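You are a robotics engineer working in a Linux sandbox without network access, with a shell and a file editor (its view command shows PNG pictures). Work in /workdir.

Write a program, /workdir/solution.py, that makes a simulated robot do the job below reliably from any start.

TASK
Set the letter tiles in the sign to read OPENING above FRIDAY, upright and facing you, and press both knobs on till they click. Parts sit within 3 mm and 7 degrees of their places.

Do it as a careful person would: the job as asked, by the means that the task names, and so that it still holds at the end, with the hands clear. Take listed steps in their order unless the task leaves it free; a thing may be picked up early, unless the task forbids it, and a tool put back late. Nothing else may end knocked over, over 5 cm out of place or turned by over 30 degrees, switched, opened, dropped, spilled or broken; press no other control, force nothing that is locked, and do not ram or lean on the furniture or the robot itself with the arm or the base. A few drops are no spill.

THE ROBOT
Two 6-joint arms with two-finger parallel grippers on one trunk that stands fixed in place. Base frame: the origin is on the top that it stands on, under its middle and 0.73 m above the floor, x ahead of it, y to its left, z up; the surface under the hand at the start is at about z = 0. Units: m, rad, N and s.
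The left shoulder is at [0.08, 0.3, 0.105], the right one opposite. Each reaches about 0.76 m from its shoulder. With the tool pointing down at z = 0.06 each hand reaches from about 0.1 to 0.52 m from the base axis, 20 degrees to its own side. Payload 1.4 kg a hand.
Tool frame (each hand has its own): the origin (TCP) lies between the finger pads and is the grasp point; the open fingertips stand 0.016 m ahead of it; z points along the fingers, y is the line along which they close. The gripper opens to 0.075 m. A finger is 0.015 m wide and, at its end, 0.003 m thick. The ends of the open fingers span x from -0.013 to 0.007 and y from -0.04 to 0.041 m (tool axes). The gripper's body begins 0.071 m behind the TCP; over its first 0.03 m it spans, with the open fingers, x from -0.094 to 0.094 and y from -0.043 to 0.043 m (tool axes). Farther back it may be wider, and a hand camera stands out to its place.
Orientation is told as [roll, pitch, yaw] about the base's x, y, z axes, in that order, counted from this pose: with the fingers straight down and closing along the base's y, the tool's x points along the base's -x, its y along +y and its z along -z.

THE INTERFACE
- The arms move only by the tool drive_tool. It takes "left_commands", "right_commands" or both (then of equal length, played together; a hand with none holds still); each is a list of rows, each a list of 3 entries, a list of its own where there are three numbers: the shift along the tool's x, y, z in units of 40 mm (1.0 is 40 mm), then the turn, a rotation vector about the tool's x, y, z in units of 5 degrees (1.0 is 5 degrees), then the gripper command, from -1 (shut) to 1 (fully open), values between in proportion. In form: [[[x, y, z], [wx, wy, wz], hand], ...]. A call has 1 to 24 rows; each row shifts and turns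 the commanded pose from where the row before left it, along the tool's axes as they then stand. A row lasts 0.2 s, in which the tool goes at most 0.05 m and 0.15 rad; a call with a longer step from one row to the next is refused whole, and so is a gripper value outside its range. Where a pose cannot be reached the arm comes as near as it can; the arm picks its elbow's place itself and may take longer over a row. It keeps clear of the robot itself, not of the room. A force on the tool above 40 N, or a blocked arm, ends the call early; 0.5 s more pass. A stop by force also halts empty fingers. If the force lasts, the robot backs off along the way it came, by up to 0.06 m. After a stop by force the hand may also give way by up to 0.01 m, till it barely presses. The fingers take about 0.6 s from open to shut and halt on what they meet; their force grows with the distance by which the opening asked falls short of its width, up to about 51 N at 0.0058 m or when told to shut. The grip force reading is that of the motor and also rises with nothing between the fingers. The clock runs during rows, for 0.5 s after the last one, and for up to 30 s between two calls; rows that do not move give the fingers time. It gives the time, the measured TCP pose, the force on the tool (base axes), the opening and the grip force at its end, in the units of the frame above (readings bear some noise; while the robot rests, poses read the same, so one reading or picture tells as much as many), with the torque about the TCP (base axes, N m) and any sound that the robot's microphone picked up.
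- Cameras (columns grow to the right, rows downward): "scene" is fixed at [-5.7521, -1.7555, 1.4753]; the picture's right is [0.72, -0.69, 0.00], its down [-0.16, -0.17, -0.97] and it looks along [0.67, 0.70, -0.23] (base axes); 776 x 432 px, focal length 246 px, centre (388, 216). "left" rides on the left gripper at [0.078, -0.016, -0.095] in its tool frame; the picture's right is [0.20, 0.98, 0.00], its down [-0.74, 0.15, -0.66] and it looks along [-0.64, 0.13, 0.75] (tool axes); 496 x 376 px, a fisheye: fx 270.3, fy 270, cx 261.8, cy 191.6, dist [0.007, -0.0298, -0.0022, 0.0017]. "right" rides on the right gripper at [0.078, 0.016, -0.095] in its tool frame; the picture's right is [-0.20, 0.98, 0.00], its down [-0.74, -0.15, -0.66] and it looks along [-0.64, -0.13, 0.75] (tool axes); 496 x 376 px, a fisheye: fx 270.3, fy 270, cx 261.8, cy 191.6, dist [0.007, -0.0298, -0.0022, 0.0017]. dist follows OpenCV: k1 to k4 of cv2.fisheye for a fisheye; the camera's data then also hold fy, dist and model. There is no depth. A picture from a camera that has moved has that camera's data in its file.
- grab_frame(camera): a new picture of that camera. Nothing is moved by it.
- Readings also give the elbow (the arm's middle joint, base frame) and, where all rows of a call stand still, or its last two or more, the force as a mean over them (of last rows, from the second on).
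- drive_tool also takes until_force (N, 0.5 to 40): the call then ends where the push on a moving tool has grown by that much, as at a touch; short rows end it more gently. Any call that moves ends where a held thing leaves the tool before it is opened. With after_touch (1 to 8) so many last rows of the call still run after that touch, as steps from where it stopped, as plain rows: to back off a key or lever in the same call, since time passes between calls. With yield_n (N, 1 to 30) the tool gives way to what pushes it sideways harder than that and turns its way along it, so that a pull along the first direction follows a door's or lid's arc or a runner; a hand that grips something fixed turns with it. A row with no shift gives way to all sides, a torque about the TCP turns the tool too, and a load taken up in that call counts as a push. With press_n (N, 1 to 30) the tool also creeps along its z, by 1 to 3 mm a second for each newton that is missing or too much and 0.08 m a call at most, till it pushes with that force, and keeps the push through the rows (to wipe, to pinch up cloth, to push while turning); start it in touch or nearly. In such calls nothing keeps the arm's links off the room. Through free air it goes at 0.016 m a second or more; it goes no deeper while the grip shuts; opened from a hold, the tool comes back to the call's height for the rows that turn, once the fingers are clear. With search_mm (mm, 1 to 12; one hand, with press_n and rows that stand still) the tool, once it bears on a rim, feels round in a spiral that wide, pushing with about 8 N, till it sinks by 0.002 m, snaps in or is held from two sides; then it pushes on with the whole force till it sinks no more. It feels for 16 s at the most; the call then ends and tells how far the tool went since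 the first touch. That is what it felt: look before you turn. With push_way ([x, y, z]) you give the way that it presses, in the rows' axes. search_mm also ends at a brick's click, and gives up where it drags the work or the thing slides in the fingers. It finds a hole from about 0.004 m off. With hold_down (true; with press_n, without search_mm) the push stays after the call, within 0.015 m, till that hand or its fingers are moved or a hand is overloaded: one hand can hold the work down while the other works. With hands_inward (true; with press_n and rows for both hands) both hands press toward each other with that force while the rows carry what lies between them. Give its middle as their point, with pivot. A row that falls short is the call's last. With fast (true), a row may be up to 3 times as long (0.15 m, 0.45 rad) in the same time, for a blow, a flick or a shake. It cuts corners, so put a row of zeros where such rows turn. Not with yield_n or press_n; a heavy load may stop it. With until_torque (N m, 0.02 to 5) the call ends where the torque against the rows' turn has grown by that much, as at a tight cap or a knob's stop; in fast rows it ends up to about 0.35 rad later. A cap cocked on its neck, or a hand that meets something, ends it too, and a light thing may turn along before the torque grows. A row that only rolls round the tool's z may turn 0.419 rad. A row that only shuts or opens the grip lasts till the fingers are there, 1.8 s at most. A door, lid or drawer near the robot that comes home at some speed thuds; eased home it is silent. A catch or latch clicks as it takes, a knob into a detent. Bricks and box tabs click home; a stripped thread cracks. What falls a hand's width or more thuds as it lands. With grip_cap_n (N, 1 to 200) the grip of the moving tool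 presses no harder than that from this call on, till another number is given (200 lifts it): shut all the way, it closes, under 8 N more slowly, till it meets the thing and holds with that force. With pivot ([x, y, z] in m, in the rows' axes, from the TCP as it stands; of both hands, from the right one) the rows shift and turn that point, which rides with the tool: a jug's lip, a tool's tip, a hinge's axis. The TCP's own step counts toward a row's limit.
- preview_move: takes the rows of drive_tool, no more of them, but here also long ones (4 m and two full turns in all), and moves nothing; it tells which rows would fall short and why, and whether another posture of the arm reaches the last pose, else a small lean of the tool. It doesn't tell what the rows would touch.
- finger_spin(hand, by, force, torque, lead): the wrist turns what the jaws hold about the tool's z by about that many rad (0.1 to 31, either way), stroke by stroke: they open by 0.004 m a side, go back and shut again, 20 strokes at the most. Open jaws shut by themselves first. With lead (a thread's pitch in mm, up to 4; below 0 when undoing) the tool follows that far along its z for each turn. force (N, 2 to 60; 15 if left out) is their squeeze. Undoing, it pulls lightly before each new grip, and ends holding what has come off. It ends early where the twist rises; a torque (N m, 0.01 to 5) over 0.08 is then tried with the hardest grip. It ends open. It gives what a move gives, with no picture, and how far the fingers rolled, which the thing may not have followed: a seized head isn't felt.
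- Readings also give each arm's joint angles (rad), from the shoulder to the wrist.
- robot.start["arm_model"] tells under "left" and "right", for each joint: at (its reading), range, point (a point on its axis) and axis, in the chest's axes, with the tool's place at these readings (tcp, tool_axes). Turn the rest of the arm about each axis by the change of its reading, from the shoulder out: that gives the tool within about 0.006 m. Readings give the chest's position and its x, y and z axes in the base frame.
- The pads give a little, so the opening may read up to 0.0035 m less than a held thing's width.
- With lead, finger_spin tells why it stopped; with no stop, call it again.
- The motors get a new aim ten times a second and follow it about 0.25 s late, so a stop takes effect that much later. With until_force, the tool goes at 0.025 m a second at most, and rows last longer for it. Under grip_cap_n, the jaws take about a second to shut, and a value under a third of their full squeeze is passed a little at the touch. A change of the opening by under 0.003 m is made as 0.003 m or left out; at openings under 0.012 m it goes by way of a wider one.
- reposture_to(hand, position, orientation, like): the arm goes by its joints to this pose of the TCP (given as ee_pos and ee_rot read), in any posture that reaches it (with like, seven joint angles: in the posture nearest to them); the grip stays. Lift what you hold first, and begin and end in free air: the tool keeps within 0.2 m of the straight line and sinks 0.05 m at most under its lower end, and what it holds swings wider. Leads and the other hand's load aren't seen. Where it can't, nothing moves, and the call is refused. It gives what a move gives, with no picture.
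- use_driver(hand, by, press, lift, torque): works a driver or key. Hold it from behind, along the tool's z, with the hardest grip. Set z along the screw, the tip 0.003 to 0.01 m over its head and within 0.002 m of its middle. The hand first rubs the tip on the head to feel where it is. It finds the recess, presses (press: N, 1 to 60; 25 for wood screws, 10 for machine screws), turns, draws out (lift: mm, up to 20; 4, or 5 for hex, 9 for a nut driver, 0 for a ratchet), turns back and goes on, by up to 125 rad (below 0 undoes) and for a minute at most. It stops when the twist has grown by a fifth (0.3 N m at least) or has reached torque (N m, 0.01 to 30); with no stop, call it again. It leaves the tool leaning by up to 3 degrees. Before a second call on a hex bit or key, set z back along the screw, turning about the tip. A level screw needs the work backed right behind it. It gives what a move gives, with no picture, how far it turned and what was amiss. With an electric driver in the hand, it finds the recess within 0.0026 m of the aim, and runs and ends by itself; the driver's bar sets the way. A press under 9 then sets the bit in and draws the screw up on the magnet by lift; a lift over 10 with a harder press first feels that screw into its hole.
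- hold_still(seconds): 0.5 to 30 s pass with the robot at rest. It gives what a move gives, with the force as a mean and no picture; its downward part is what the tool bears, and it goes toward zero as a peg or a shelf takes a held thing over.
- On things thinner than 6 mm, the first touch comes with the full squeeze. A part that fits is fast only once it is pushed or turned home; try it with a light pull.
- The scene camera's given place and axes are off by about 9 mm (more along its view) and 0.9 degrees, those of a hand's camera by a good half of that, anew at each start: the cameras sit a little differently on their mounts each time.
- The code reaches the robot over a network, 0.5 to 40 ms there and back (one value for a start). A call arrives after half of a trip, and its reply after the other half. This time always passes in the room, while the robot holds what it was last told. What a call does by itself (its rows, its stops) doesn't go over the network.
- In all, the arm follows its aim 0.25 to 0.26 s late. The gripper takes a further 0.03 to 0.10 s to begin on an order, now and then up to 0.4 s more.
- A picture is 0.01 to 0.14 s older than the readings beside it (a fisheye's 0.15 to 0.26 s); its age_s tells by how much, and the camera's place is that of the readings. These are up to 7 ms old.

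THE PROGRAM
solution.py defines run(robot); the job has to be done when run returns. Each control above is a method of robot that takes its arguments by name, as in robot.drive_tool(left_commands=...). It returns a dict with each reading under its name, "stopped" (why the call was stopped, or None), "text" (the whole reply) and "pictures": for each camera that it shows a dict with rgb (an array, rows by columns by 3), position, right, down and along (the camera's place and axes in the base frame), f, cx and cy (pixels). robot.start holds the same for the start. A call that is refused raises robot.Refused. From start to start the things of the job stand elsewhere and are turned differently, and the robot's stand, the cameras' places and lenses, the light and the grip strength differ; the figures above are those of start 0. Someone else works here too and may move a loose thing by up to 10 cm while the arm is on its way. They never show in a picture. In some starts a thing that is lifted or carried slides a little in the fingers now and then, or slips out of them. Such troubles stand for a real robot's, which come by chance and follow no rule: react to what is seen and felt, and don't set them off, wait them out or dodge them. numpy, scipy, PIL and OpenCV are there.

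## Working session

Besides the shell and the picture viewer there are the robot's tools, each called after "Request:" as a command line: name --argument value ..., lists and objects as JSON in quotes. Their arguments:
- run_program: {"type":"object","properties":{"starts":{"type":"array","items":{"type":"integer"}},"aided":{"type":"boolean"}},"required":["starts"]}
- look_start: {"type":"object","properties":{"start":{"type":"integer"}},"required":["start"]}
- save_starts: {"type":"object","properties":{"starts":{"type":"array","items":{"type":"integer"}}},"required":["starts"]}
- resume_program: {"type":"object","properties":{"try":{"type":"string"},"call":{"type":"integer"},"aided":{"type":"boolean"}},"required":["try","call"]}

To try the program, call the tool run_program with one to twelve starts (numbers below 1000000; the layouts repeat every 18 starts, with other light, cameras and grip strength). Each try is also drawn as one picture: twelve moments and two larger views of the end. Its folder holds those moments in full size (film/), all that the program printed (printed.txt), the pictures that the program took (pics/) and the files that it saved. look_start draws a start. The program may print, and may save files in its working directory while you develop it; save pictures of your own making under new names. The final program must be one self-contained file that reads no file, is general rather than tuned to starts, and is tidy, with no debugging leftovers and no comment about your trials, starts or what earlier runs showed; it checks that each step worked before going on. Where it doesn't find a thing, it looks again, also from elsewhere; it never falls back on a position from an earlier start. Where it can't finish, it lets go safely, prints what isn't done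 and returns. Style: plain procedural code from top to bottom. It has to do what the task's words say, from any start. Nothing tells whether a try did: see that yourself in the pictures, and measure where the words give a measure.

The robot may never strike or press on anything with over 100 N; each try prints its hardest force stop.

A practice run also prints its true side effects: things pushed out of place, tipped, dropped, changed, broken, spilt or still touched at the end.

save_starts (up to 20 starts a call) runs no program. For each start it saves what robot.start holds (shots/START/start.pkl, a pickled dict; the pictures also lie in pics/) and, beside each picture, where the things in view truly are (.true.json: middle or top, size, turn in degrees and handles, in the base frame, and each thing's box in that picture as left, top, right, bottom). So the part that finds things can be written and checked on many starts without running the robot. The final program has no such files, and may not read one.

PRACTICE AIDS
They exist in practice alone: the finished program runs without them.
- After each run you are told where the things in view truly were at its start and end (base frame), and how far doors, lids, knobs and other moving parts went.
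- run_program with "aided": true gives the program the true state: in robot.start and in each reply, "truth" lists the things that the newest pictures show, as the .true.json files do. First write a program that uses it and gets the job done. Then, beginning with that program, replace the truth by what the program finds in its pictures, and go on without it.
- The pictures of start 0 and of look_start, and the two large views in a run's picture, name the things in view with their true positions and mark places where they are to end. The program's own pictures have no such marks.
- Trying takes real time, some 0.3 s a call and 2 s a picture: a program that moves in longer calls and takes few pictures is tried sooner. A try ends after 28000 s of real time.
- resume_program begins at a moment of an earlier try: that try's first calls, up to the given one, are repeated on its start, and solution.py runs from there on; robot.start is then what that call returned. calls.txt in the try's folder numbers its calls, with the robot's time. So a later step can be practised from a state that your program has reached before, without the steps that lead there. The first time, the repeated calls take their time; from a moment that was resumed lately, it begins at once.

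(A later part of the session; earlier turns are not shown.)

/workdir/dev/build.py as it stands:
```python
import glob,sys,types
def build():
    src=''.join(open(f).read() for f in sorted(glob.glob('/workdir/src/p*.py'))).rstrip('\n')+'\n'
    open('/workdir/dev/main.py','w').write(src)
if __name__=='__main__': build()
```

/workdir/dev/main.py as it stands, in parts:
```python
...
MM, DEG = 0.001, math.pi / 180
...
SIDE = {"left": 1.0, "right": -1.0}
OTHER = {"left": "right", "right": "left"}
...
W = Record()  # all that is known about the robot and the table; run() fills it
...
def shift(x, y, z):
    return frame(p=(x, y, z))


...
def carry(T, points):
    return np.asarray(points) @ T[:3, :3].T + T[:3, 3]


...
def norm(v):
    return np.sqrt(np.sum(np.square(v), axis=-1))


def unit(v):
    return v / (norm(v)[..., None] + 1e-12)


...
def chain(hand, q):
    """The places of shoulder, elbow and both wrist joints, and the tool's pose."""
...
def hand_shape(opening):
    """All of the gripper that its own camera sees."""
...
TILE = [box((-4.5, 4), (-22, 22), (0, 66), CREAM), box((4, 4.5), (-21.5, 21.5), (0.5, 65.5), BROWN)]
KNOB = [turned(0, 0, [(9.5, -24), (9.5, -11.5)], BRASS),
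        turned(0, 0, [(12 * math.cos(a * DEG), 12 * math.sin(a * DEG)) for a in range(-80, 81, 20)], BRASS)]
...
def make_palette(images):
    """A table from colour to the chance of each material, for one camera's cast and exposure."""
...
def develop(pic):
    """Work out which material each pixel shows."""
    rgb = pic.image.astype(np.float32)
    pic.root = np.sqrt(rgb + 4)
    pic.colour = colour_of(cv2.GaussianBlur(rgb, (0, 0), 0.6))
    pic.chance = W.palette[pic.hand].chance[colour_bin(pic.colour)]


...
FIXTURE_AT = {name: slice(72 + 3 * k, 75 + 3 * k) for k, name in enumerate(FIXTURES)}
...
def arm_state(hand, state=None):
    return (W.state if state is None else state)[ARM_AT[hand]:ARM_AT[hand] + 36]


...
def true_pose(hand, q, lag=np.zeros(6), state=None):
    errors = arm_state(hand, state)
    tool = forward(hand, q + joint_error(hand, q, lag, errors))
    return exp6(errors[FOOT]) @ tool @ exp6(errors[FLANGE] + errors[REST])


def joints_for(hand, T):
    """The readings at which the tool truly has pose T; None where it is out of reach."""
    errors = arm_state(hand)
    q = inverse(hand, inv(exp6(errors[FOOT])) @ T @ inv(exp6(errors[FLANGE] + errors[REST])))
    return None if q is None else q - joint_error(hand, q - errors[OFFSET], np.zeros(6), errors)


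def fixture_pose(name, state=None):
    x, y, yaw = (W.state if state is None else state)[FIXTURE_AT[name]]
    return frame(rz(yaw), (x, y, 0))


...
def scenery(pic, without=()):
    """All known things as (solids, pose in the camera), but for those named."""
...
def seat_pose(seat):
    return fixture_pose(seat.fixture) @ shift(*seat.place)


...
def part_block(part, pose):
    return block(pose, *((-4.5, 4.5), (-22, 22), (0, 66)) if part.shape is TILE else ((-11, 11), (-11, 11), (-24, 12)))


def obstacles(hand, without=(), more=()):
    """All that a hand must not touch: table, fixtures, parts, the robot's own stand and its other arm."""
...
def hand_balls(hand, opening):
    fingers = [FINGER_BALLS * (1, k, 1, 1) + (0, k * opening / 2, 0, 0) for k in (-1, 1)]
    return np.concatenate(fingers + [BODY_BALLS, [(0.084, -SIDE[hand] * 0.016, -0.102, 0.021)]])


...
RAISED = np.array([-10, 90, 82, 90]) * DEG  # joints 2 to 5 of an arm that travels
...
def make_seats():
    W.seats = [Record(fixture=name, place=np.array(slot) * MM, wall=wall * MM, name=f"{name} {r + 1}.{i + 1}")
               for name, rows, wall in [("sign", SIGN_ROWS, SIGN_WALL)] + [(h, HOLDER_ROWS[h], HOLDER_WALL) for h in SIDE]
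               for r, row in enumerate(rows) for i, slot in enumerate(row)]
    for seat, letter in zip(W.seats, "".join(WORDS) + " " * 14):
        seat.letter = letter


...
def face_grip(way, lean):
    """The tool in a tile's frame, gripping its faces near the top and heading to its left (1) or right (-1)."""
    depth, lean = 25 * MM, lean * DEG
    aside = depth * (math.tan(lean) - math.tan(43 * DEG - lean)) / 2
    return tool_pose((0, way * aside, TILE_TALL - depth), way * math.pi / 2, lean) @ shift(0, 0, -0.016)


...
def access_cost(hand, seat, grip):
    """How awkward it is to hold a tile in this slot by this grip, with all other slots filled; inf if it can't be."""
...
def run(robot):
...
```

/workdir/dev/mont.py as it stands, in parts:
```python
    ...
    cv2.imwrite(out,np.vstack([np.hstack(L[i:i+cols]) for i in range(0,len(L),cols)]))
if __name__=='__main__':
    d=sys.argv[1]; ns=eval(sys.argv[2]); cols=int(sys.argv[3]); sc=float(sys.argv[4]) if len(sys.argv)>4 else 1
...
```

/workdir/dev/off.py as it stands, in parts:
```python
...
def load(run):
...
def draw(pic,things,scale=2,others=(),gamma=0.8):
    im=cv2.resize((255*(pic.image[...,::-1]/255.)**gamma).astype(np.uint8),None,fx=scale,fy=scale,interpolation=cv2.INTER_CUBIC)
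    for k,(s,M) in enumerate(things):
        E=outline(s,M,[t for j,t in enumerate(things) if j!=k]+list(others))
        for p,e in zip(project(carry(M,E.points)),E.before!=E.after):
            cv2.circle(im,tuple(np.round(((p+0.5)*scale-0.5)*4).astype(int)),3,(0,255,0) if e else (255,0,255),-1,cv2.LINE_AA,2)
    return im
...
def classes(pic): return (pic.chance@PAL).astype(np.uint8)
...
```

```bash
cd /workdir; cat runs/010_start14/log.txt | cut -c1-200; for d in runs/007_* runs/008_*; do echo $d $(stat -c %y $d/im000.png 2>/dev/null| cut -c12-19) $(stat -c %y $d/im023.png 2>/dev/null | cut -c12-19); done; ls runs/010_start14; head -30 runs/010_start14/calls.txt
```

```text
  46 letters DNAIRGOYP-IEFN [0.84 0.91 0.85 0.97 0.79 0.85 0.90 0.93 0.83 0.84 0.99 0.72 0.78 0.90]
  46 tile G: left 2.2 to sign 2.3 with the left hand (-1, 10) 1.00
  49 pick left tile G [-3.9 1.7 -13.5] 0.86 0.93
  50 pick left tile G [-10.1 1.6 -48.7] 0.87 0.91
  52 pick left tile G [2.7 1.6 -0.0] 0.50 0.80
  54 pick left tile G [1.2 -1.2 3.7] 0.59 0.85
  60 seat left tile G sign 2.3 [-3.3 -0.5 78.5] [0.74 0.49 -0.20] 0.69 0.96 [-2.3 2.6 -1.9]
  62 seat left tile G sign 2.3 [-1.9 1.8 18.8] [0.44 0.42 -0.15] 0.64 0.98 [0.2 -0.1 1.2]
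  64 seat left tile G sign 2.3 [0.4 1.9 18.7] [0.46 0.12 0.17] 0.63 0.96 [1.9 -3.1 -0.3]
  66 seat left tile G sign 2.3 [-1.8 -0.3 18.3] [0.21 0.15 0.16] 0.64 0.98 [1.1 -1.1 -0.6]
  68 seat left tile G sign 2.3 [-0.0 0.1 18.2] [0.10 0.41 -0.21] 0.63 0.95 [-0.3 -0.5 -1.7]
  70 seat left tile G sign 2.3 [1.3 -2.0 16.7] [-0.3 -1.3 -0.2] 0.65 0.94 [2.4 -1.9 4.4]
  72 seat left tile G sign 2.3 [-2.2 -0.2 20.3] [-0.12 0.07 -0.12] 0.64 0.98 [-2.6 1.9 -0.9]
  74 seat left tile G sign 2.3 [-1.1 1.7 20.3] [0.03 -0.03 -0.05] 0.61 0.97 [-2.2 0.9 -1.8]
  76 seat left tile G sign 2.3 [-0.9 1.8 19.6] [0.15 0.07 -0.07] 0.62 0.97 [-1.9 1.1 -1.8]
  78 seat left tile G sign 2.3 [-0.7 2.2 19.5] [0.27 0.12 0.40] 0.62 0.98 [-2.4 2.4 -1.3]
  80 seat left tile G sign 2.3 [-2.1 -0.6 19.1] [0.16 0.12 -0.22] 0.65 0.98 [-2.0 2.8 -1.7]
  83 seat left tile G sign 2.3 [-0.7 0.9 7.3] [0.10 -0.06 0.01] 0.67 0.98 [0.8 -0.3 1.1]
  85 seat left tile G sign 2.3 [-0.77 0.12 -0.43] [0.27 -0.09 -0.02] 0.64 0.98 [0.3 1.1 5.0]
  88 left tile G [-0.59 -0.12 -0.13] [0.27 0.70 -0.30] 1.00
  88 tile G: sign 2.3 to sign 1.7 with the right hand (1, 10) 1.01
  91 pick right tile G [-2.7 -2.6 -9.7] 0.96 0.98
  92 pick right tile G [-9.1 -2.7 -45.1] 0.95 0.98
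  94 pick right tile G [2.2 0.6 3.1] 0.86 0.95
  96 pick right tile G [2.8 -0.0 2.8] 0.86 0.95
 102 seat right tile G sign 1.7 [-4.9 -3.4 77.3] [-0.31 -0.80 -0.02] 0.69 0.88 [2.5 1.2 0.8]
 104 seat right tile G sign 1.7 [-2.5 -0.8 74.5] [-0.4 -1.5 0.2] 0.70 0.89 [2.5 0.0 2.5]
 106 seat right tile G sign 1.7 [0.4 -2.3 20.5] [-0.20 0.01 0.35] 0.60 0.89 [2.1 2.3 0.5]
 108 seat right tile G sign 1.7 [-0.7 -0.8 18.1] [-1.0 0.1 0.1] 0.56 0.90 [3.4 0.5 1.1]
 110 seat right tile G sign 1.7 [0.1 -1.5 18.6] [-0.37 0.26 0.10] 0.56 0.90 [2.6 1.9 0.7]
 112 seat right tile G sign 1.7 [-0.7 1.3 18.2] [1.4 0.2 -0.0] 0.56 0.91 [3.4 0.7 0.7]
 114 seat right tile G sign 1.7 [-1.9 -2.1 16.7] [-1.7 0.4 0.1] 0.55 0.90 [-2.7 -2.8 -2.1]
 117 seat right tile G sign 1.7 [-0.1 0.1 6.7] [1.7 0.2 -0.3] 0.52 0.93 [2.6 1.5 0.7]
 119 seat right tile G sign 1.7 [-0.5 -0.5 1.3] [0.19 -0.19 0.01] 0.45 0.93 [1.0 -0.7 6.4]
 122 left tile G [-0.07 0.08 0.92] [-0.06 -0.63 0.05] 0.92
 122 tile N: left 1.2 to sign 1.4 with the left hand (-1, 10) 1.19
 125 pick left tile N [-3.1 -1.5 -13.4] 0.92 0.90
 126 pick left tile N [-9.9 -3.9 -49.2] 0.90 0.84
 128 pick left tile N [-0.6 0.8 -3.5] 0.89 0.76
 130 pick left tile N [-0.1 0.7 -1.0] 0.88 0.67
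 135 seat left tile N sign 1.4 [-6.0 -0.9 76.4] [-0.5 -6.7 -0.4] 0.69 0.86 [-3.3 3.1 -2.7]
 137 seat left tile N sign 1.4 [0.3 2.0 15.8] [0.82 0.69 -0.24] 0.69 0.89 [2.9 -4.2 1.2]
 139 seat left tile N sign 1.4 [-0.8 0.5 12.8] [0.66 0.36 -0.19] 0.74 0.90 [2.7 -2.8 0.8]
 141 seat left tile N sign 1.4 [-1.2 0.6 15.1] [0.41 0.27 0.30] 0.70 0.88 [-0.4 0.2 -2.2]
 143 seat left tile N sign 1.4 [-1.9 0.5 18.3] [-0.18 0.50 -0.13] 0.73 0.91 [-0.4 0.4 -2.7]
 145 seat left tile N sign 1.4 [-1.5 0.5 18.3] [0.09 -0.04 0.06] 0.74 0.92 [-2.2 2.0 -1.7]
 148 seat left tile N sign 1.4 [-0.1 0.4 6.3] [0.34 0.19 0.21] 0.69 0.93 [2.4 -2.5 1.8]
 150 seat left tile N sign 1.4 [-0.31 0.62 0.24] [-0.13 0.10 -0.06] 0.69 0.93 [1.9 -2.4 2.4]
 153 left tile N [-0.34 -0.02 0.32] [-0.11 0.29 -0.73] 0.99
 153 tile P: right 1.2 to sign 1.2 with the right hand (1, 30) 1.11
 156 pick right tile P [-5.8 0.1 -8.4] 0.89 0.94
 157 pick right tile P [-23.8 -0.4 -39.4] 0.92 0.94
 159 pick right tile P [2.6 -0.3 3.8] 0.68 0.80
 161 pick right tile P [1.3 -0.3 0.5] 0.73 0.91
 167 seat right tile P sign 1.2 [0.4 0.9 79.0] [-0.43 0.64 0.19] 0.63 0.98 [0.9 1.2 -0.2]
 169 seat right tile P sign 1.2 [-3.1 -3.4 17.6] [-0.97 0.52 0.08] 0.69 0.82 [3.1 3.4 1.3]
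 171 seat right tile P sign 1.2 [-1.6 -2.0 17.9] [-0.20 0.39 -0.08] 0.69 0.82 [2.2 3.5 0.9]
 173 seat right tile P sign 1.2 [-1.5 -2.0 17.7] [-0.34 0.18 -0.09] 0.72 0.83 [-3.7 -4.8 -2.4]
 175 seat right tile P sign 1.2 [-0.7 -0.4 19.2] [0.04 -0.01 0.59] 0.71 0.84 [-3.5 -3.4 -3.3]
 177 seat right tile P sign 1.2 [-0.7 -0.5 8.9] [-0.08 0.13 0.33] 0.67 0.83 [2.9 3.5 1.6]
 179 seat right tile P sign 1.2 [-1.0 -0.6 2.2] [0.01 -0.20 0.24] 0.66 0.80 [2.1 0.1 1.6]
 181 seat right tile P sign 1.2 [-0.1 0.5 1.7] [0.55 0.27 -0.07] 0.67 0.85 [1.6 0.3 7.0]
 184 left tile P [-0.3 0.2 1.3] [-0.44 0.61 0.08] 0.95
 184 tile I: right 1.4 to sign 1.5 with the right hand (1, 20) 1.09
 186 pick right tile I [-1.6 2.5 -10.3] 0.98 0.83
 187 pick right tile I [-13.8 2.6 -44.3] 1.00 0.87
 189 pick right tile I [-2.2 -1.3 -2.4] 0.95 0.78
 191 pick right tile I [0.6 -1.2 -1.8] 0.94 0.84
 196 seat right tile I sign 1.5 [-1.3 -0.6 75.9] [-0.17 0.90 0.10] 0.72 0.92 [-2.1 -1.4 -2.1]
 198 seat right tile I sign 1.5 [-0.2 -0.3 20.4] [-0.08 0.19 -0.12] 0.69 0.97 [4.2 1.5 0.3]
 200 seat right tile I sign 1.5 [-0.2 -0.9 8.7] [-0.10 0.01 -0.15] 0.66 0.97 [3.1 1.0 1.0]
 202 seat right tile I sign 1.5 [-0.9 -0.8 1.8] [-0.33 -0.12 0.05] 0.69 0.93 [0.9 -0.6 7.5]
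 205 left tile I [-0.49 0.16 0.56] [-0.07 0.20 0.16] 0.98
 205 tile E: right 2.1 to sign 1.3 with the right hand (1, 20) 1.04
 207 pick right tile E [-4.2 0.6 -10.3] 0.89 0.92
 208 pick right tile E [-16.7 0.6 -44.2] 0.85 0.94
 210 pick right tile E [0.99 -0.81 0.48] 0.63 0.82
 215 seat right tile E sign 1.3 [-4.5 0.2 78.4] [0.3 -3.5 0.3] 0.66 0.94 [-2.8 -3.5 -3.8]
 217 seat right tile E sign 1.3 [1.4 -0.8 16.1] [0.65 0.51 0.14] 0.56 0.95 [3.0 3.7 2.2]
 219 seat right tile E sign 1.3 [-1.0 -0.8 18.5] [-0.32 -0.21 0.24] 0.58 0.96 [-3.5 -4.6 -2.5]
 221 seat right tile E sign 1.3 [0.4 -0.8 17.6] [0.54 0.39 -0.17] 0.56 0.96 [-2.2 -1.8 -0.4]
 223 seat right tile E sign 1.3 [-0.6 -0.2 18.3] [-0.00 -0.03 -0.23] 0.63 0.98 [-2.7 -3.7 -1.7]
 225 seat right tile E sign 1.3 [-0.9 2.1 6.3] [0.66 0.18 0.19] 0.46 0.98 [2.4 3.6 1.1]
 227 seat right tile E sign 1.3 [-0.8 1.7 0.5] [0.82 -0.12 -0.10] 0.18 0.97 [3.2 3.0 2.9]
 230 left tile E [-0.29 0.07 0.19] [0.17 0.43 -0.11] 0.99
 230 tile N: right 2.3 to sign 1.6 with the right hand (1, 10) 1.02
 232 pick right tile N [0.2 -0.7 -10.9] 0.99 0.98
 233 pick right tile N [-6.0 -0.5 -46.4] 0.99 0.96
 235 pick right tile N [-0.2 -1.3 1.3] 0.91 0.90
 240 seat right tile N sign 1.6 [-1.3 -2.7 81.1] [-0.5 -3.4 0.0] 0.61 0.89 [-2.1 -2.2 -3.2]
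 242 seat right tile N sign 1.6 [0.6 -2.7 75.8] [-0.7 -1.4 -0.2] 0.62 0.89 [-2.9 -1.6 -2.4]
 244 seat right tile N sign 1.6 [1.2 -1.1 74.9] [0.09 0.23 -0.18] 0.61 0.86 [-3.5 -0.7 -2.5]
 246 seat right tile N sign 1.6 [0.7 -2.8 18.3] [-3.4 -0.2 0.0] 0.54 0.88 [2.5 2.0 0.8]
 248 seat right tile N sign 1.6 [1.8 -0.4 19.7] [0.12 -0.18 -0.14] 0.52 0.91 [2.5 1.6 0.7]
 250 seat right tile N sign 1.6 [0.6 1.9 18.6] [2.5 -0.0 0.1] 0.55 0.91 [2.9 0.7 0.4]
 252 seat right tile N sign 1.6 [0.0 0.4 17.3] [0.00 0.16 0.18] 0.56 0.91 [-2.3 -1.2 -1.8]
 254 seat right tile N sign 1.6 [0.0 -0.6 16.7] [0.31 -0.74 -0.08] 0.54 0.89 [1.5 0.5 4.4]
 256 seat right tile N sign 1.6 [-0.9 0.7 18.6] [0.20 -0.03 0.15] 0.55 0.93 [-2.2 -1.2 -2.2]
 258 seat right tile N sign 1.6 [-0.4 -0.3 18.4] [0.15 0.41 0.04] 0.57 0.90 [-2.8 -1.3 -2.1]
 260 seat right tile N sign 1.6 [-0.6 -1.9 8.3] [-0.74 0.02 -0.10] 0.31 0.89 [3.1 1.1 1.3]
 262 seat right tile N sign 1.6 [-0.7 -1.9 2.7] [-0.07 -0.05 -0.15] 0.14 0.90 [0.8 2.5 2.2]
 264 seat right tile N sign 1.6 [-0.7 -1.8 2.5] [-0.00 -0.16 -0.03] 0.19 0.90 [-0.4 -0.7 7.5]
 266 seat right tile N sign 1.6 [-0.5 -1.8 2.0] [-0.15 -0.47 -0.02] 0.19 0.90 [1.7 0.4 11.8]
 269 left tile N [-0.12 0.08 0.38] [0.08 0.10 0.15] 0.99
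 269 tile O: left 2.3 to sign 1.1 with the left hand (-1, 10) 1.01
 272 pick left tile O [-2.3 2.6 -10.3] 0.58 0.93
 273 pick left tile O [-8.7 2.7 -45.7] 0.60 0.93
 275 pick left tile O [1.2 -1.3 2.2] 0.34 0.84
 277 Traceback (most recent call last):
  File "/workdir/dev/harness.py", line 42, in install
    try: (job or main.run)(robot)
         ~~~~~~~~~~~~~~~~~^^^^^^^
  File "/workdir/dev/main.py", line 1487, in run
    set_tiles()
    ~~~~~~~~~^^
  File "/workdir/dev/main.py", line 1455, in set_tiles
    pick_tile(hand, tile, grip)
    ~~~~~~~~~^^^^^^^^^^^^^^^^^^
  File "/workdir/dev/main.py", line 1375, in pick_tile
    raise Trouble(f"{tile.name} is not seen in its slot")
main.Trouble: tile O is not seen in its slot

runs/007_start0 19:36:05
runs/007_start1 19:37:17
runs/007_start2 19:36:43
runs/007_start3 19:36:42
runs/007_start5 19:36:44
runs/007_start6 19:36:05
runs/007_start7 19:35:55
runs/007_start8 19:36:05
runs/007_start9 19:36:38
runs/008_start10 19:40:46
runs/008_start11 19:40:09
runs/008_start12 19:41:21
runs/008_start13 19:40:51
runs/008_start14 19:40:47
runs/008_start15 19:40:01
runs/008_start16 19:40:08
runs/008_start35 19:40:07
runs/008_start4 19:40:52
calls.pkl
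calls.txt
film
film.png
log.txt
looks.pkl
pics
printed.txt
solution.py
1 3.4 s drive_tool
2 4.1 s reposture_to
3 4.8 s reposture_to
4 8.4 s drive_tool
5 8.4 s grab_frame
6 8.4 s grab_frame
7 10.8 s drive_tool
8 10.8 s grab_frame
9 10.8 s grab_frame
10 13.2 s drive_tool
11 13.2 s grab_frame
12 13.2 s grab_frame
13 15.6 s drive_tool
14 15.6 s grab_frame
15 15.6 s grab_frame
16 18.0 s drive_tool
17 18.0 s grab_frame
18 18.0 s grab_frame
19 20.4 s drive_tool
20 20.4 s grab_frame
21 20.4 s grab_frame
22 22.2 s drive_tool
23 22.2 s grab_frame
24 22.2 s grab_frame
25 24.8 s drive_tool
26 24.8 s grab_frame
27 24.8 s grab_frame
28 27.5 s drive_tool
29 27.5 s grab_frame
30 27.5 s grab_frame
```

View /workdir/runs/010_start14/film.png

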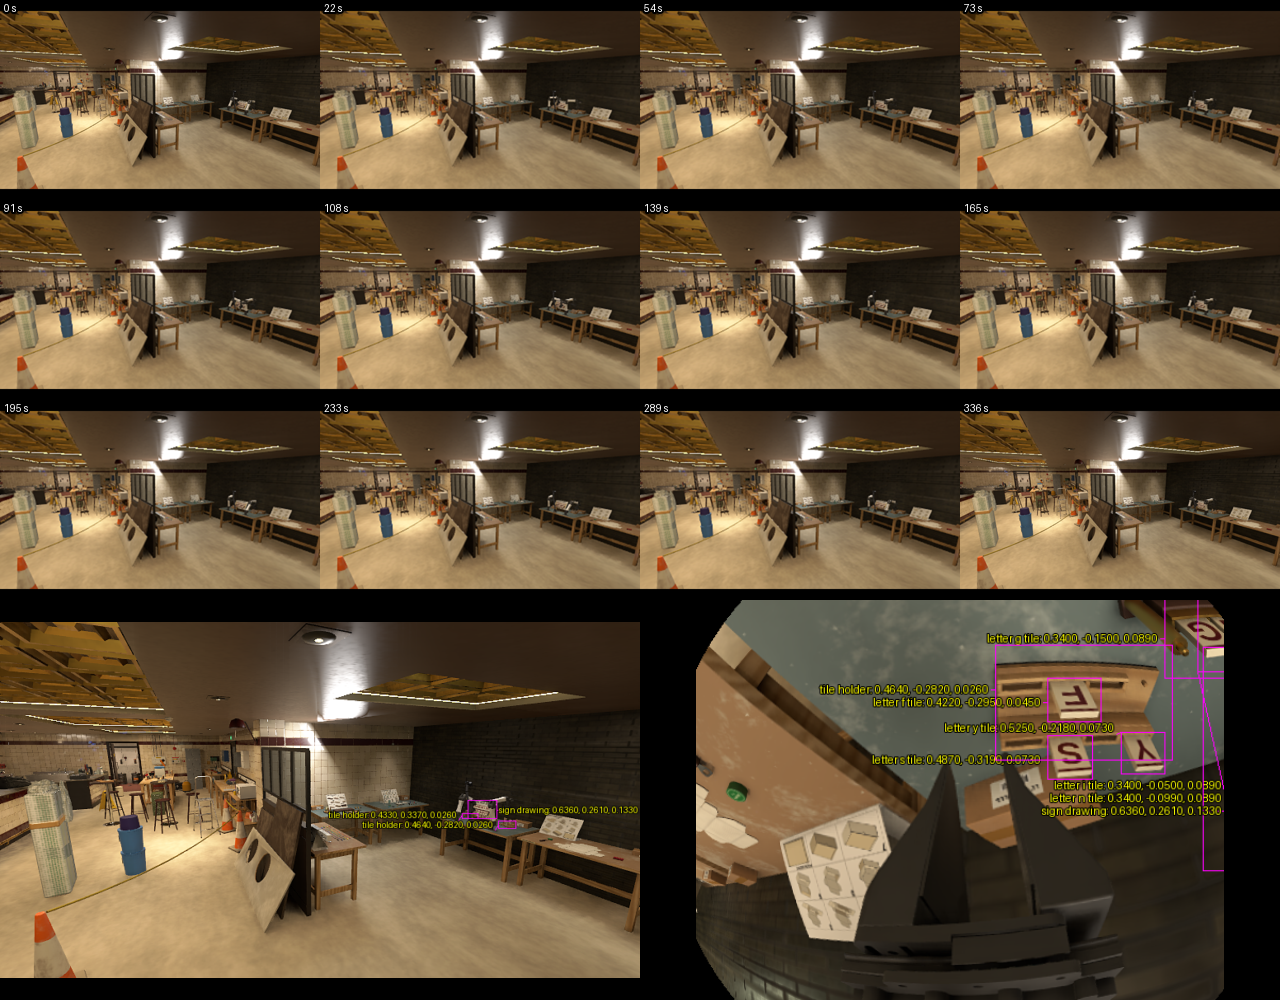

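```bash
cd /workdir; cat dev/mont.py; cat > dev/rv.py <<'E'
"""Review a live run."""
from off import *
import glob
def load_run(run):
    d=glob.glob(f'/workdir/runs/{run}*')[0]
    def allof(f):
        out=[]; f=open(f,'rb')
        while True:
            try: out.append(pickle.load(f))
            except Exception: return out
    return allof(d+'/calls.pkl'),{l['n']:l for l in allof(d+'/looks.pkl')}
def image_of(calls,n): return cv2.imdecode(calls[n][2]['png'],1)[::-1,::-1].copy()
_pal={}
def pic_of(calls,looks,n):
    l=looks[n]; make_seats()
    if id(calls) not in _pal:
        first=min(looks)
        _pal[id(calls)]={h:make_palette([image_of(calls,k) for k in range(first) if calls[k][0]=='grab_frame' and calls[k][1]['camera']==h]) for h in SIDE}
    W.palette=_pal[id(calls)]
    W.state,W.cov,W.mount,W.found=l['state'].copy(),l['cov'].astype(float),l['mount'],set(l['found'])
    W.posture={h:l['q'] for h in SIDE}
    seats={s.name:s for s in W.seats}
    W.parts=[Record(name=a,shape=TILE if t else KNOB,where=w,seat=seats.get(s),pose=p.copy()) for a,t,w,s,p in l['parts']]
    pic=Record(hand=l['hand'],image=image_of(calls,n),q=l['q'],lag=l['lag'],opening=l['opening'],gripper=hand_shape(l['opening']),camera=l['camera'],n=n)
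    develop(pic); return pic
def label(im,t):
    cv2.putText(im,str(t),(5,18),0,0.6,(0,255,255),2); return im
def overlay(pic,scale=1):
    th=scenery(pic); return label(draw(pic,th[1:],scale,th[:1]),pic.n)
if __name__=='__main__':
    calls,looks=load_run(sys.argv[1]); ims=[]
    mode=sys.argv[3] if len(sys.argv)>3 else 'o'
    for n in eval(sys.argv[2]):
        if n not in looks: ims.append(label(image_of(calls,n)[...,::-1].copy(),n)); continue
        pic=pic_of(calls,looks,n)
        if 'r' in mode: ims.append(label((255*(pic.image[...,::-1]/255.)**0.8).astype(np.uint8),n))
        if 'o' in mode: ims.append(overlay(pic))
        if 'c' in mode: ims.append(classes(pic))
    cols=3 if len(ims)!=4 else 2
    while len(ims)%cols: ims.append(ims[0]*0)
    cv2.imwrite('/tmp/v.png',np.vstack([np.hstack(ims[i:i+cols]) for i in range(0,len(ims),cols)]))
E
cd dev; python3 rv.py 010 "[273,277,262]" roc
```

```text
import sys,cv2,numpy as np
def mont(ims,cols,out,scale=1,labels=None):
    L=[]
    for i,im in enumerate(ims):
        im=np.ascontiguousarray(im)
        if scale!=1: im=cv2.resize(im,None,fx=scale,fy=scale,interpolation=cv2.INTER_CUBIC if scale>1 else cv2.INTER_AREA)
        else: im=im.copy()
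        if labels is not None: cv2.putText(im,str(labels[i]),(5,20),0,0.6,(0,255,255),2)
        L.append(im)
    while len(L)%cols: L.append(0*L[0])
    cv2.imwrite(out,np.vstack([np.hstack(L[i:i+cols]) for i in range(0,len(L),cols)]))
if __name__=='__main__':
    d=sys.argv[1]; ns=eval(sys.argv[2]); cols=int(sys.argv[3]); sc=float(sys.argv[4]) if len(sys.argv)>4 else 1
    mont([cv2.imread(f'{d}/im{n:03d}.png')[::-1,::-1] for n in ns],cols,'/workdir/v/a.png',sc,list(ns))
```

View /tmp/v.png

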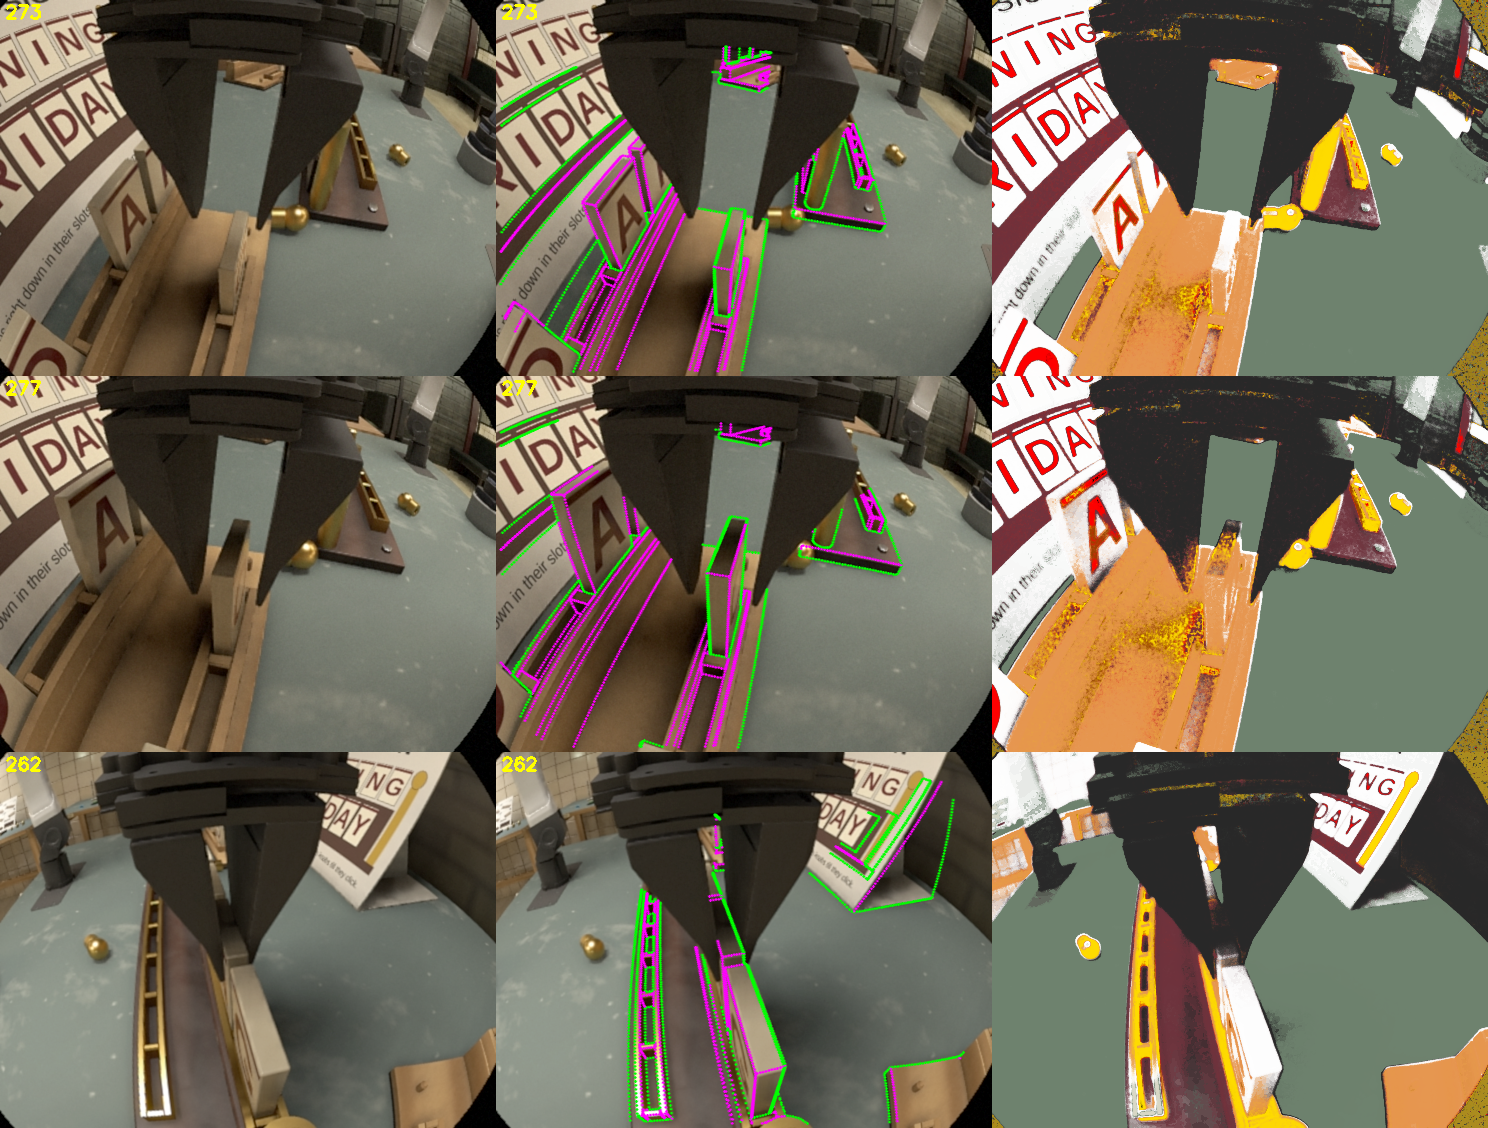

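```bash
cd /workdir/dev; cat > t13.py <<'E'
from rv import *
calls,looks=load_run(sys.argv[1])
np.set_printoptions(precision=2,floatmode='fixed',sign=' ')
prev=None
for n in eval(sys.argv[2]):
    if n not in looks: continue
    l=looks[n]; W.state=l['state']; h=l['hand']
    if prev:
        print(n,'dq',(l['q']-prev['q'])/DEG,'lag',l['lag']/DEG,'rest',arm_state(h)[REST][:3]/DEG,arm_state(h)[REST][3:]/MM)
    prev=l
print(arm_state(h).reshape(6,6)[:3]/DEG)
E
python3 t13.py 010 "range(60,86)"; python3 t13.py 010 "range(102,120)";  python3 t13.py 010 "range(240,266)"
```

```text
62 dq [ -0.92  -0.92  14.78 -14.21  -0.40  -0.69] lag [-0.38  0.95  0.35 -0.70 -0.43 -0.55] rest [ 0.03 -0.01  0.04] [ 0.20  0.37  0.82]
64 dq [-0.17 -0.11  0.11 -0.46  0.40  0.52] lag [-0.21 -1.16  0.24 -0.79  0.56  0.63] rest [ 0.01 -0.07  0.12] [ 0.03  0.18  0.68]
66 dq [ 0.57 -0.06  0.06 -0.11 -0.52  0.17] lag [ 0.39 -1.25  0.79 -0.95 -0.63  0.46] rest [ 0.01 -0.07  0.08] [ 0.05 -0.02  1.14]
68 dq [-0.69  0.00  0.00 -0.11 -0.29 -0.86] lag [-0.41 -1.18 -1.19 -0.83 -0.46 -0.44] rest [ 0.01 -0.03 -0.05] [ 0.12  0.47  1.00]
70 dq [ 1.03 -1.09  2.01 -2.29  1.20  0.80] lag [ 0.03 -0.07  1.07 -1.07  0.01  0.54] rest [-0.12 -0.08 -0.17] [ 0.03  1.32  0.54]
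72 dq [-0.74  0.46 -1.49  2.29 -1.20 -0.40] lag [-0.48  1.21 -1.29  0.82 -0.46 -0.69] rest [-0.10 -0.08  0.03] [-0.04  0.78  0.76]
74 dq [-0.29  0.00  0.00  0.11  0.40 -0.11] lag [-0.36  1.39 -1.34  0.70  0.60 -0.59] rest [-0.05 -0.07  0.16] [-0.17  0.10  0.77]
76 dq [ 0.00  0.11  0.00  0.00  0.00 -0.11] lag [-0.36  1.38 -1.46  0.70  0.60 -0.47] rest [-0.04 -0.07  0.08] [-0.18  0.23  0.78]
78 dq [ 0.00  0.11 -0.11  0.00  0.11  0.63] lag [-0.36  1.18 -1.25 -0.96  0.48  0.46] rest [-0.07 -0.12  0.02] [-0.19  0.35  0.75]
80 dq [ 0.69  0.17 -0.17 -0.11 -0.40 -0.52] lag [ 0.27  1.02 -1.09 -0.81 -0.64 -0.61] rest [-0.03 -0.06 -0.02] [-0.15  0.21  0.78]
83 dq [-0.17  0.29  2.01 -2.12  0.46  0.29] lag [ 0.38  0.99  0.86 -1.15  0.47  0.54] rest [-0.14 -0.11 -0.00] [-0.26  0.21  0.15]
85 dq [ 0.17  0.40  1.20 -1.49 -0.06  0.11] lag [ 0.20  1.15  0.89 -1.15 -0.98  0.43] rest [-0.14 -0.14 -0.08] [-0.30  0.67  0.32]
[[ 0.02 -0.47 -0.49  0.85  0.01  1.53]
 [ 0.00  0.65  0.21  0.69  1.16  0.00]
 [-0.06  0.04  0.03 -0.05 -0.04 -0.05]]
104 dq [ 0.92 -0.17  0.86 -1.60  0.63  0.69] lag [ 0.41 -1.11  0.66 -0.88  0.61  0.57] rest [-0.06  0.10  0.01] [ 0.47  0.37 -0.11]
106 dq [ -1.49   0.00  12.32 -11.00  -1.43  -1.26] lag [-0.36 -1.04  0.68 -0.70 -0.70 -0.30] rest [-0.10  0.07  0.04] [ 0.68  0.39 -0.10]
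108 dq [ 0.69  0.00  0.69 -0.63 -0.17  0.80] lag [ 0.52 -1.04  0.36 -0.55 -0.64  0.71] rest [-0.08  0.07 -0.05] [ 0.23  0.19 -0.36]
110 dq [-1.09 -0.11  0.00  0.00 -0.80 -0.69] lag [-0.47 -1.32  0.84 -0.93 -0.84 -0.59] rest [-0.07  0.10 -0.06] [ 0.50 -0.14 -0.33]
112 dq [ 0.52 -0.11  0.11 -0.06 -0.23  0.46] lag [ 0.56 -1.27  0.79 -0.92 -0.69  0.72] rest [-0.05  0.09  0.00] [ 0.29 -0.07 -0.36]
114 dq [ 0.69  0.80 -0.40  0.80  1.83  0.52] lag [ 0.48  0.94 -1.58  0.88  0.42  0.65] rest [-0.10  0.03 -0.03] [-0.13  0.07 -0.34]
117 dq [-1.43 -0.69  2.81 -3.15 -1.83 -0.57] lag [-0.28 -1.23  0.64 -0.67 -0.62  0.69] rest [-0.09  0.05  0.00] [ 0.21  0.25 -0.27]
119 dq [ 1.43  0.40  0.97 -0.97  1.83  0.57] lag [ 0.59  1.48  0.81 -1.02  0.72  0.79] rest [-0.08  0.05  0.06] [ 0.34  0.15 -0.44]
[[ 0.01  0.11 -0.55  0.25  0.09 -0.86]
 [ 0.00  0.44 -0.15  0.79 -0.87  0.00]
 [-0.05  0.08  0.01 -0.05 -0.04 -0.04]]
242 dq [-1.32  1.72 -0.57  0.23 -1.49 -0.69] lag [-0.16  0.74 -1.34  0.72 -0.65 -0.44] rest [ 0.10  0.04 -0.11] [ 0.51  0.03 -1.16]
244 dq [-0.80  1.26 -1.55  1.09 -1.60 -0.69] lag [-0.22  1.04 -1.38  0.91 -0.61 -0.30] rest [ 0.06  0.12 -0.04] [ 0.78 -0.21 -0.91]
246 dq [  0.80  -2.41  15.24 -13.18   0.80   0.52] lag [ 0.48 -1.38  0.75 -0.87  0.29  0.58] rest [-0.03  0.03  0.02] [ 0.51 -0.05 -0.82]
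248 dq [-2.01 -1.66  1.89 -1.95 -3.32 -1.15] lag [-0.32 -1.50  0.80 -0.66 -0.70 -0.62] rest [ 0.00  0.08 -0.05] [ 0.77 -0.30 -1.03]
250 dq [ 0.40  0.00  0.00  0.34 -0.06  0.00] lag [ 0.73 -1.50  0.80  0.66 -0.64  1.00] rest [-0.04  0.06  0.03] [ 0.55 -0.20 -0.66]
252 dq [ 1.03  1.66 -1.83  1.89  2.29  0.80] lag [ 0.62  0.89 -1.41  0.80  0.67  0.86] rest [-0.01  0.03  0.01] [ 0.24 -0.46 -0.56]
254 dq [ 0.00 -1.20  1.72 -1.60  0.06  0.34] lag [ 0.62 -0.57  1.33 -1.46  0.62  0.56] rest [ 0.08  0.02 -0.03] [ 0.58 -0.43 -0.93]
256 dq [ 0.06  1.03 -1.72  1.72 -0.46 -0.34] lag [ 0.56  1.14 -1.83  1.12 -0.73 -0.46] rest [ 0.05  0.01 -0.10] [ 0.22 -0.34 -0.82]
258 dq [-0.57  0.52 -0.69  0.69  0.29 -0.17] lag [-0.36  0.77 -1.13  0.51  0.70 -0.29] rest [ 0.06  0.04  0.01] [ 0.79 -0.53 -1.05]
260 dq [ 0.69 -0.23  2.52 -2.41  0.57  0.52] lag [ 0.51 -1.53  0.77 -1.03  0.37  0.64] rest [ 0.12 -0.01  0.05] [ 0.67 -0.33 -0.87]
262 dq [-0.69 -0.52  1.89 -1.78 -0.69 -0.40] lag [-0.31 -1.03  1.24 -1.69 -0.87 -0.52] rest [ 0.10 -0.06  0.05] [ 0.58 -0.20 -0.60]
264 dq [ 0.40  0.00  0.23 -0.23  0.00  0.00] lag [ 0.65  1.48  1.70 -2.18 -0.82 -0.52] rest [ 0.10 -0.06 -0.05] [ 0.62 -0.28 -0.80]
[[-0.09 -0.10 -0.25  0.08 -0.09 -0.98]
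 [ 0.00  0.59 -0.08 -0.05 -0.11  0.00]
 [-0.07  0.05  0.00 -0.06 -0.06 -0.07]]
```

```bash
cd /workdir/dev; cat t11.py; python3 t11.py "[5,12,1,10,17]" 2>&1 | cut -c1-260
```

```text
from off import *
def setup(s):
    W.state,W.cov,W.mount,W.found=pickle.load(open(f'/tmp/sv{s}.pkl','rb')); W.state[:72]=0; make_seats()
    W.q={h:np.radians([-30,-15,100,80,90,0]) for h in SIDE}
    W.parts=[Record(shape=TILE,where='seated',seat=k,pose=np.eye(4)) for k in W.seats]
if __name__=='__main__':
  for s in eval(sys.argv[1]):
    setup(s); print('layout',s)
    for h in SIDE:
        out=[]
        for part in W.parts:
            k=part.seat; S=seat_pose(k); room=obstacles(h,[part]); o=''
            if k.fixture==OTHER[h]: continue
            for way in (1,-1):
                L=''
                for lean in (0,10,20,30,40):
                    G=face_grip(way,lean*DEG); c=column(h,S@G,S[:3,3],S[:3,1],[0,k.wall+0.008,0.045,0.078],2*DEG)
                    if len(c)<4: continue
                    tilt=[norm(rotvec((S@G)[:3,:3].T@T[:3,:3]))/DEG for T in c]
                    if tilt[0]>(0.1 if k.fixture=='sign' else 9) or tilt[1]>(4.5 if k.fixture=='sign' else 13): continue
                    if min(arm_gap(room,h,joints_for(h,T),hand_balls(h,PICK_OPENING)) for T in c)<0.003: continue
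                    L+=str(lean//10)
                o+=('+' if way>0 else '-')+L if L else ''
            out.append((o or '.')+(' |' if k.index==len(k.rows[k.row])-1 else ''))
        print('  ',h[0],' '.join(out))
layout 5
Traceback (most recent call last):
  File "/workdir/dev/t11.py", line 24, in <module>
    out.append((o or '.')+(' |' if k.index==len(k.rows[k.row])-1 else ''))
                                   ^^^^^^^
AttributeError: 'types.SimpleNamespace' object has no attribute 'index'
```

```bash
cd /workdir/dev; cat > t11.py <<'E'
from off import *
def setup(s):
    W.state,W.cov,W.mount,W.found=pickle.load(open(f'/tmp/sv{s}.pkl','rb')); W.state[:72]=0; make_seats(); W.costs={}
    W.q={h:np.r_[-15*DEG,RAISED,0] for h in SIDE}
    W.parts=[]
if __name__=='__main__':
  for s in eval(sys.argv[1]):
    setup(s); print('layout',s,{n:np.r_[fixture_pose(n)[:2,3],W.state[FIXTURE_AT[n]][2]/DEG].round(2).tolist() for n in sorted(W.found)})
    for h in SIDE:
        out=[]
        for i,k in enumerate(W.seats[:27]):
            o=''
            if k.fixture==OTHER[h]: continue
            for way in (1,-1):
                L=''.join(str(lean//10) for lean in (0,10,20,30,40) if access_cost(h,k,(way,lean))<9)
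                o+=('+' if way>0 else '-')+L if L else ''
            out.append((o or '.')+(' |' if i in (6,12,16,23) else ''))
        print('  ',h[0],' '.join(out))
E
python3 t11.py "[5,12,1,10,17]" 2>&1 | cut -c1-260
```

```text
layout 5 {'carton': [0.64, -0.51, 5.47], 'drawing': [0.49, 0.15, 16.39], 'left': [0.22, 0.24, -16.13], 'right': [0.3, -0.46, 13.42], 'sign': [0.31, -0.1, -0.79]}
   l -01234 -1234 -123 -23 -3 . . | -01234 -01234 -123 -123 -23 . | +0123-01 +0123-012 +01-0123 +0-0123 | +0123 . -01
   r +123 +123 +0123 +0123 +0123 +01234-01 +01234-012 | +0123 +0123 +0123 +0123 +01234-0 +01234-01 | +0-01234 -0123 -0123 -0123 | -01234 -01234 -0123
layout 12 {'carton': [0.54, -0.58, 6.23], 'drawing': [0.53, 0.13, -6.88], 'left': [0.31, 0.11, -21.15], 'right': [0.17, -0.52, 1.84], 'sign': [0.2, -0.18, 0.2]}
   l -01234 -1234 -23 -3 . . . | -01234 -1234 -123 -3 . . | +0123-01234 +012-01234 +01-0123 +0-0123 | +0123-01234 +012-01234 +01-0123
   r +0123 +0123 +0123 +0123 +0123 . -01 | +0123 +0123 +012 +01 . . | -012 -012 -0123 -0123 | -0123 -01234 -0123
layout 1 {'carton': [0.65, -0.4, 6.26], 'drawing': [0.62, 0.27, 1.72], 'left': [0.39, 0.34, -33.59], 'right': [0.44, -0.3, -26.3], 'sign': [0.3, 0.0, 0.2]}
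   l +0-01234 -01234 -0123 -123 -123 -23 -3 | -01234 -01234 -0123 -0123 -0123 -123 | +0123 +0123 +012 +0123-0 | +0123 +01234 +01234
   r +3 +23 +123 +123 +0123 +01234 +01234 | +123 +123 +0123 +0123 +01234 +01234 | +0123 +0123 +01234-01 +01234-012 | +0123 +01234-0 +01234-012
layout 10 {'carton': [0.65, -0.55, 6.33], 'drawing': [0.61, 0.21, -4.74], 'left': [0.24, 0.24, -37.13], 'right': [0.26, -0.54, 20.12], 'sign': [0.31, -0.15, 0.21]}
   l -1234 -1234 -23 -3 . . . | -01234 -01234 -123 -23 . . | +0123 +0123-0 +01234-012 +012-0123 | +0123 +01234-0 +012-0
   r +123 +0123 +0123 +0123-0 +0123-01 +01234-012 +01234-0123 | +0123 +0123 +0123 +0123-0 +01234-01 +01234-012 | -01234 -01234 -0123 -123 | -01234 -01234 -123
layout 17 {'carton': [0.65, -0.4, 6.54], 'drawing': [0.58, 0.23, 17.37], 'left': [0.28, 0.38, -29.52], 'right': [0.42, -0.35, -4.9], 'sign': [0.31, -0.0, 0.45]}
   l -01234 -01234 -0123 -123 -23 -23 -3 | -012 -01234 -0123 -0123 -123 -123 | +0123 +0123 +01234 +01234-0 | +0123 +01234 +0123
   r +3 +23 +123 +123 +0123 +01234 +01234-0 | +123 +123 +0123 +0123 +01234 +01234 | +0123-0123 +0123-01234 +0123-0123 +012-0123 | +0123-01234 +0123-01234 +012-0123
```

```bash
cd /workdir/dev; cat > t14.py <<'E'
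from t11 import *
def why(hand,seat,grip):
    S,G=seat_pose(seat),face_grip(*grip)
    out=f'{seat.name} {grip}: '
    for z in (0,0.024,0.078):
        q=joints_for(hand,shift(0,0,z)@S@G)
        if q is None: out+=' short;'; continue
        others=[part_block(Record(shape=TILE),seat_pose(o)) for o in W.seats if o is not seat]
        room,balls=obstacles(hand,[],others),hand_balls(hand,PICK_OPENING)
        (shoulder, elbow, bend, wrist), tool = chain(hand, q)
        links = np.array([(*point, 0.048) for point in (wrist, bend, (bend + elbow) / 2, elbow)])
        points, way = carry(tool, balls[:, :3]) - shoulder, unit(elbow - shoulder)
        own = (norm(points - np.outer((points @ way).clip(0, UPPER), way)) - balls[:, 3]).min() - 0.045
        out+=f' {np.round(q/DEG).astype(int)} own {own/MM:.0f} link {gap(room,np.eye(4),links)/MM:.0f} hand {gap(room,true_pose(hand,q),balls)/MM:.0f};'
    print(out)
print(LOWEST/DEG,HIGHEST/DEG)
setup(12)
for i in (5,6,11,12):
    for g in ((1,0),(1,20),(-1,0),(-1,20)): why('right',W.seats[i],g)
setup(5)
for g in ((1,0),(1,20),(-1,0),(-1,20)): why('left',W.seats[18],g)
E
python3 t14.py
```

```text
[-147.995  -87.949    2.005  -87.949    2.005 -117.972] [172.976 117.972 174.981  87.949 177.961 117.972]
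sign 1.6 (1, 0):  [ 16 -21 125  76  90 -74] own 76 link 40 hand 15; [ 16 -21 119  82  90 -74] own 85 link 40 hand 15; [ 16 -19 105  93  90 -74] own 100 link 40 hand 40;
sign 1.6 (1, 20):  [ -2 -23 125  78  70 -92] own 75 link 40 hand 17; [ -2 -22 119  84  70 -92] own 84 link 40 hand 23; [ -2 -20 105  95  70 -92] own 101 link 40 hand 40;
sign 1.6 (-1, 0):  [ -5 -23 126  77  90  84] own 76 link 40 hand 15; [ -5 -22 120  82  90  84] own 85 link 40 hand 15; [ -5 -20 106  94  90  84] own 102 link 40 hand 40;
sign 1.6 (-1, 20):  [ 13 -21 124  81 110 103] own 78 link 40 hand 17; [ 13 -20 118  87 110 103] own 86 link 40 hand 23; [ 13 -18 104  98 110 103] own 101 link 40 hand 40;
sign 1.7 (1, 0):  [  0 -23 126  77  90 -91] own 76 link 40 hand 15; [  0 -23 120  82  90 -91] own 85 link 40 hand 18; [  0 -20 106  94  90 -91] own 102 link 40 hand 40;
sign 1.7 (1, 20):  [ -18  -19  123   83   71 -109] own 80 link 40 hand 17; [ -18  -19  117   88   71 -109] own 87 link 40 hand 25; [ -18  -16  103  100   71 -109] own 100 link 40 hand 40;
sign 1.7 (-1, 0):  [-21 -20 124  76  90  69] own 78 link 40 hand 15; [-21 -20 119  81  90  69] own 86 link 40 hand 15; [-21 -18 105  93  90  69] own 101 link 40 hand 40;
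sign 1.7 (-1, 20):  [ -4 -23 125  76 110  86] own 76 link 40 hand 19; [ -4 -23 120  82 110  86] own 85 link 40 hand 23; [ -4 -20 105  93 110  86] own 102 link 40 hand 40;
sign 2.5 (1, 0):  [ 34 -32 140  72  90 -56] own 12 link 40 hand 15; [ 34 -32 135  77  90 -56] own 21 link 40 hand 15; [ 34 -31 122  89  90 -56] own 36 link 40 hand 37;
sign 2.5 (1, 20):  [ 10 -39 142  73  70 -79] own 7 link 40 hand 15; [ 10 -39 137  79  70 -79] own 16 link 40 hand 18; [ 10 -36 123  89  70 -79] own 38 link 40 hand 37;
sign 2.5 (-1, 0):  [  5 -38 143  75  90  95] own 5 link 40 hand 15; [  5 -38 137  81  90  95] own 14 link 40 hand 15; [  5 -36 124  92  90  95] own 42 link 40 hand 37;
sign 2.5 (-1, 20):  [ 30 -30 139  82 107 121] own 12 link 40 hand 15; [ 30 -30 133  87 107 121] own 23 link 40 hand 21; [ 30 -29 120  99 107 121] own 40 link 40 hand 38;
sign 2.6 (1, 0):  [ 12 -37 142  75  90 -78] own 5 link 40 hand 15; [ 12 -37 137  80  90 -78] own 15 link 40 hand 19; [ 12 -35 124  91  90 -78] own 35 link 40 hand 37;
sign 2.6 (1, 20):  [ -16  -35  141   80   71 -107] own 7 link 40 hand 15; [ -16  -35  135   85   71 -107] own 17 link 40 hand 18; [ -16  -33  122   97   71 -107] own 33 link 40 hand 37;
sign 2.6 (-1, 0):  [-21 -36 142  74  90  69] own 6 link 40 hand 15; [-21 -36 136  80  90  69] own 15 link 40 hand 15; [-21 -34 123  91  90  69] own 33 link 40 hand 37;
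sign 2.6 (-1, 20):  [  7 -37 141  78 110  97] own 5 link 40 hand 15; [  7 -37 136  83 110  97] own 14 link 40 hand 18; [  7 -35 123  94 110  97] own 32 link 40 hand 37;
left 2.2 (1, 0):  [ -4 -29 139  70  90  70] own 31 link 40 hand 17; [ -4 -29 133  76  90  70] own 38 link 40 hand 18; [ -4 -28 121  87  90  70] own 58 link 40 hand 40;
left 2.2 (1, 20):  [ 18 -31 139  73 110  92] own 30 link 40 hand 20; [ 18 -31 133  78 110  92] own 36 link 40 hand 27; [ 18 -29 120  90 110  92] own 57 link 40 hand 40;
left 2.2 (-1, 0):  [ 23 -31 140  71  90 -83] own 31 link 40 hand 17; [ 23 -31 134  77  90 -83] own 37 link 40 hand 18; [ 23 -30 121  88  90 -83] own 59 link 40 hand 40;
left 2.2 (-1, 20):  [   0  -28  137   76   71 -107] own 33 link 40 hand 20; [   0  -28  132   82   71 -107] own 40 link 40 hand 27; [   0  -27  119   93   71 -107] own 58 link 40 hand 40;
```

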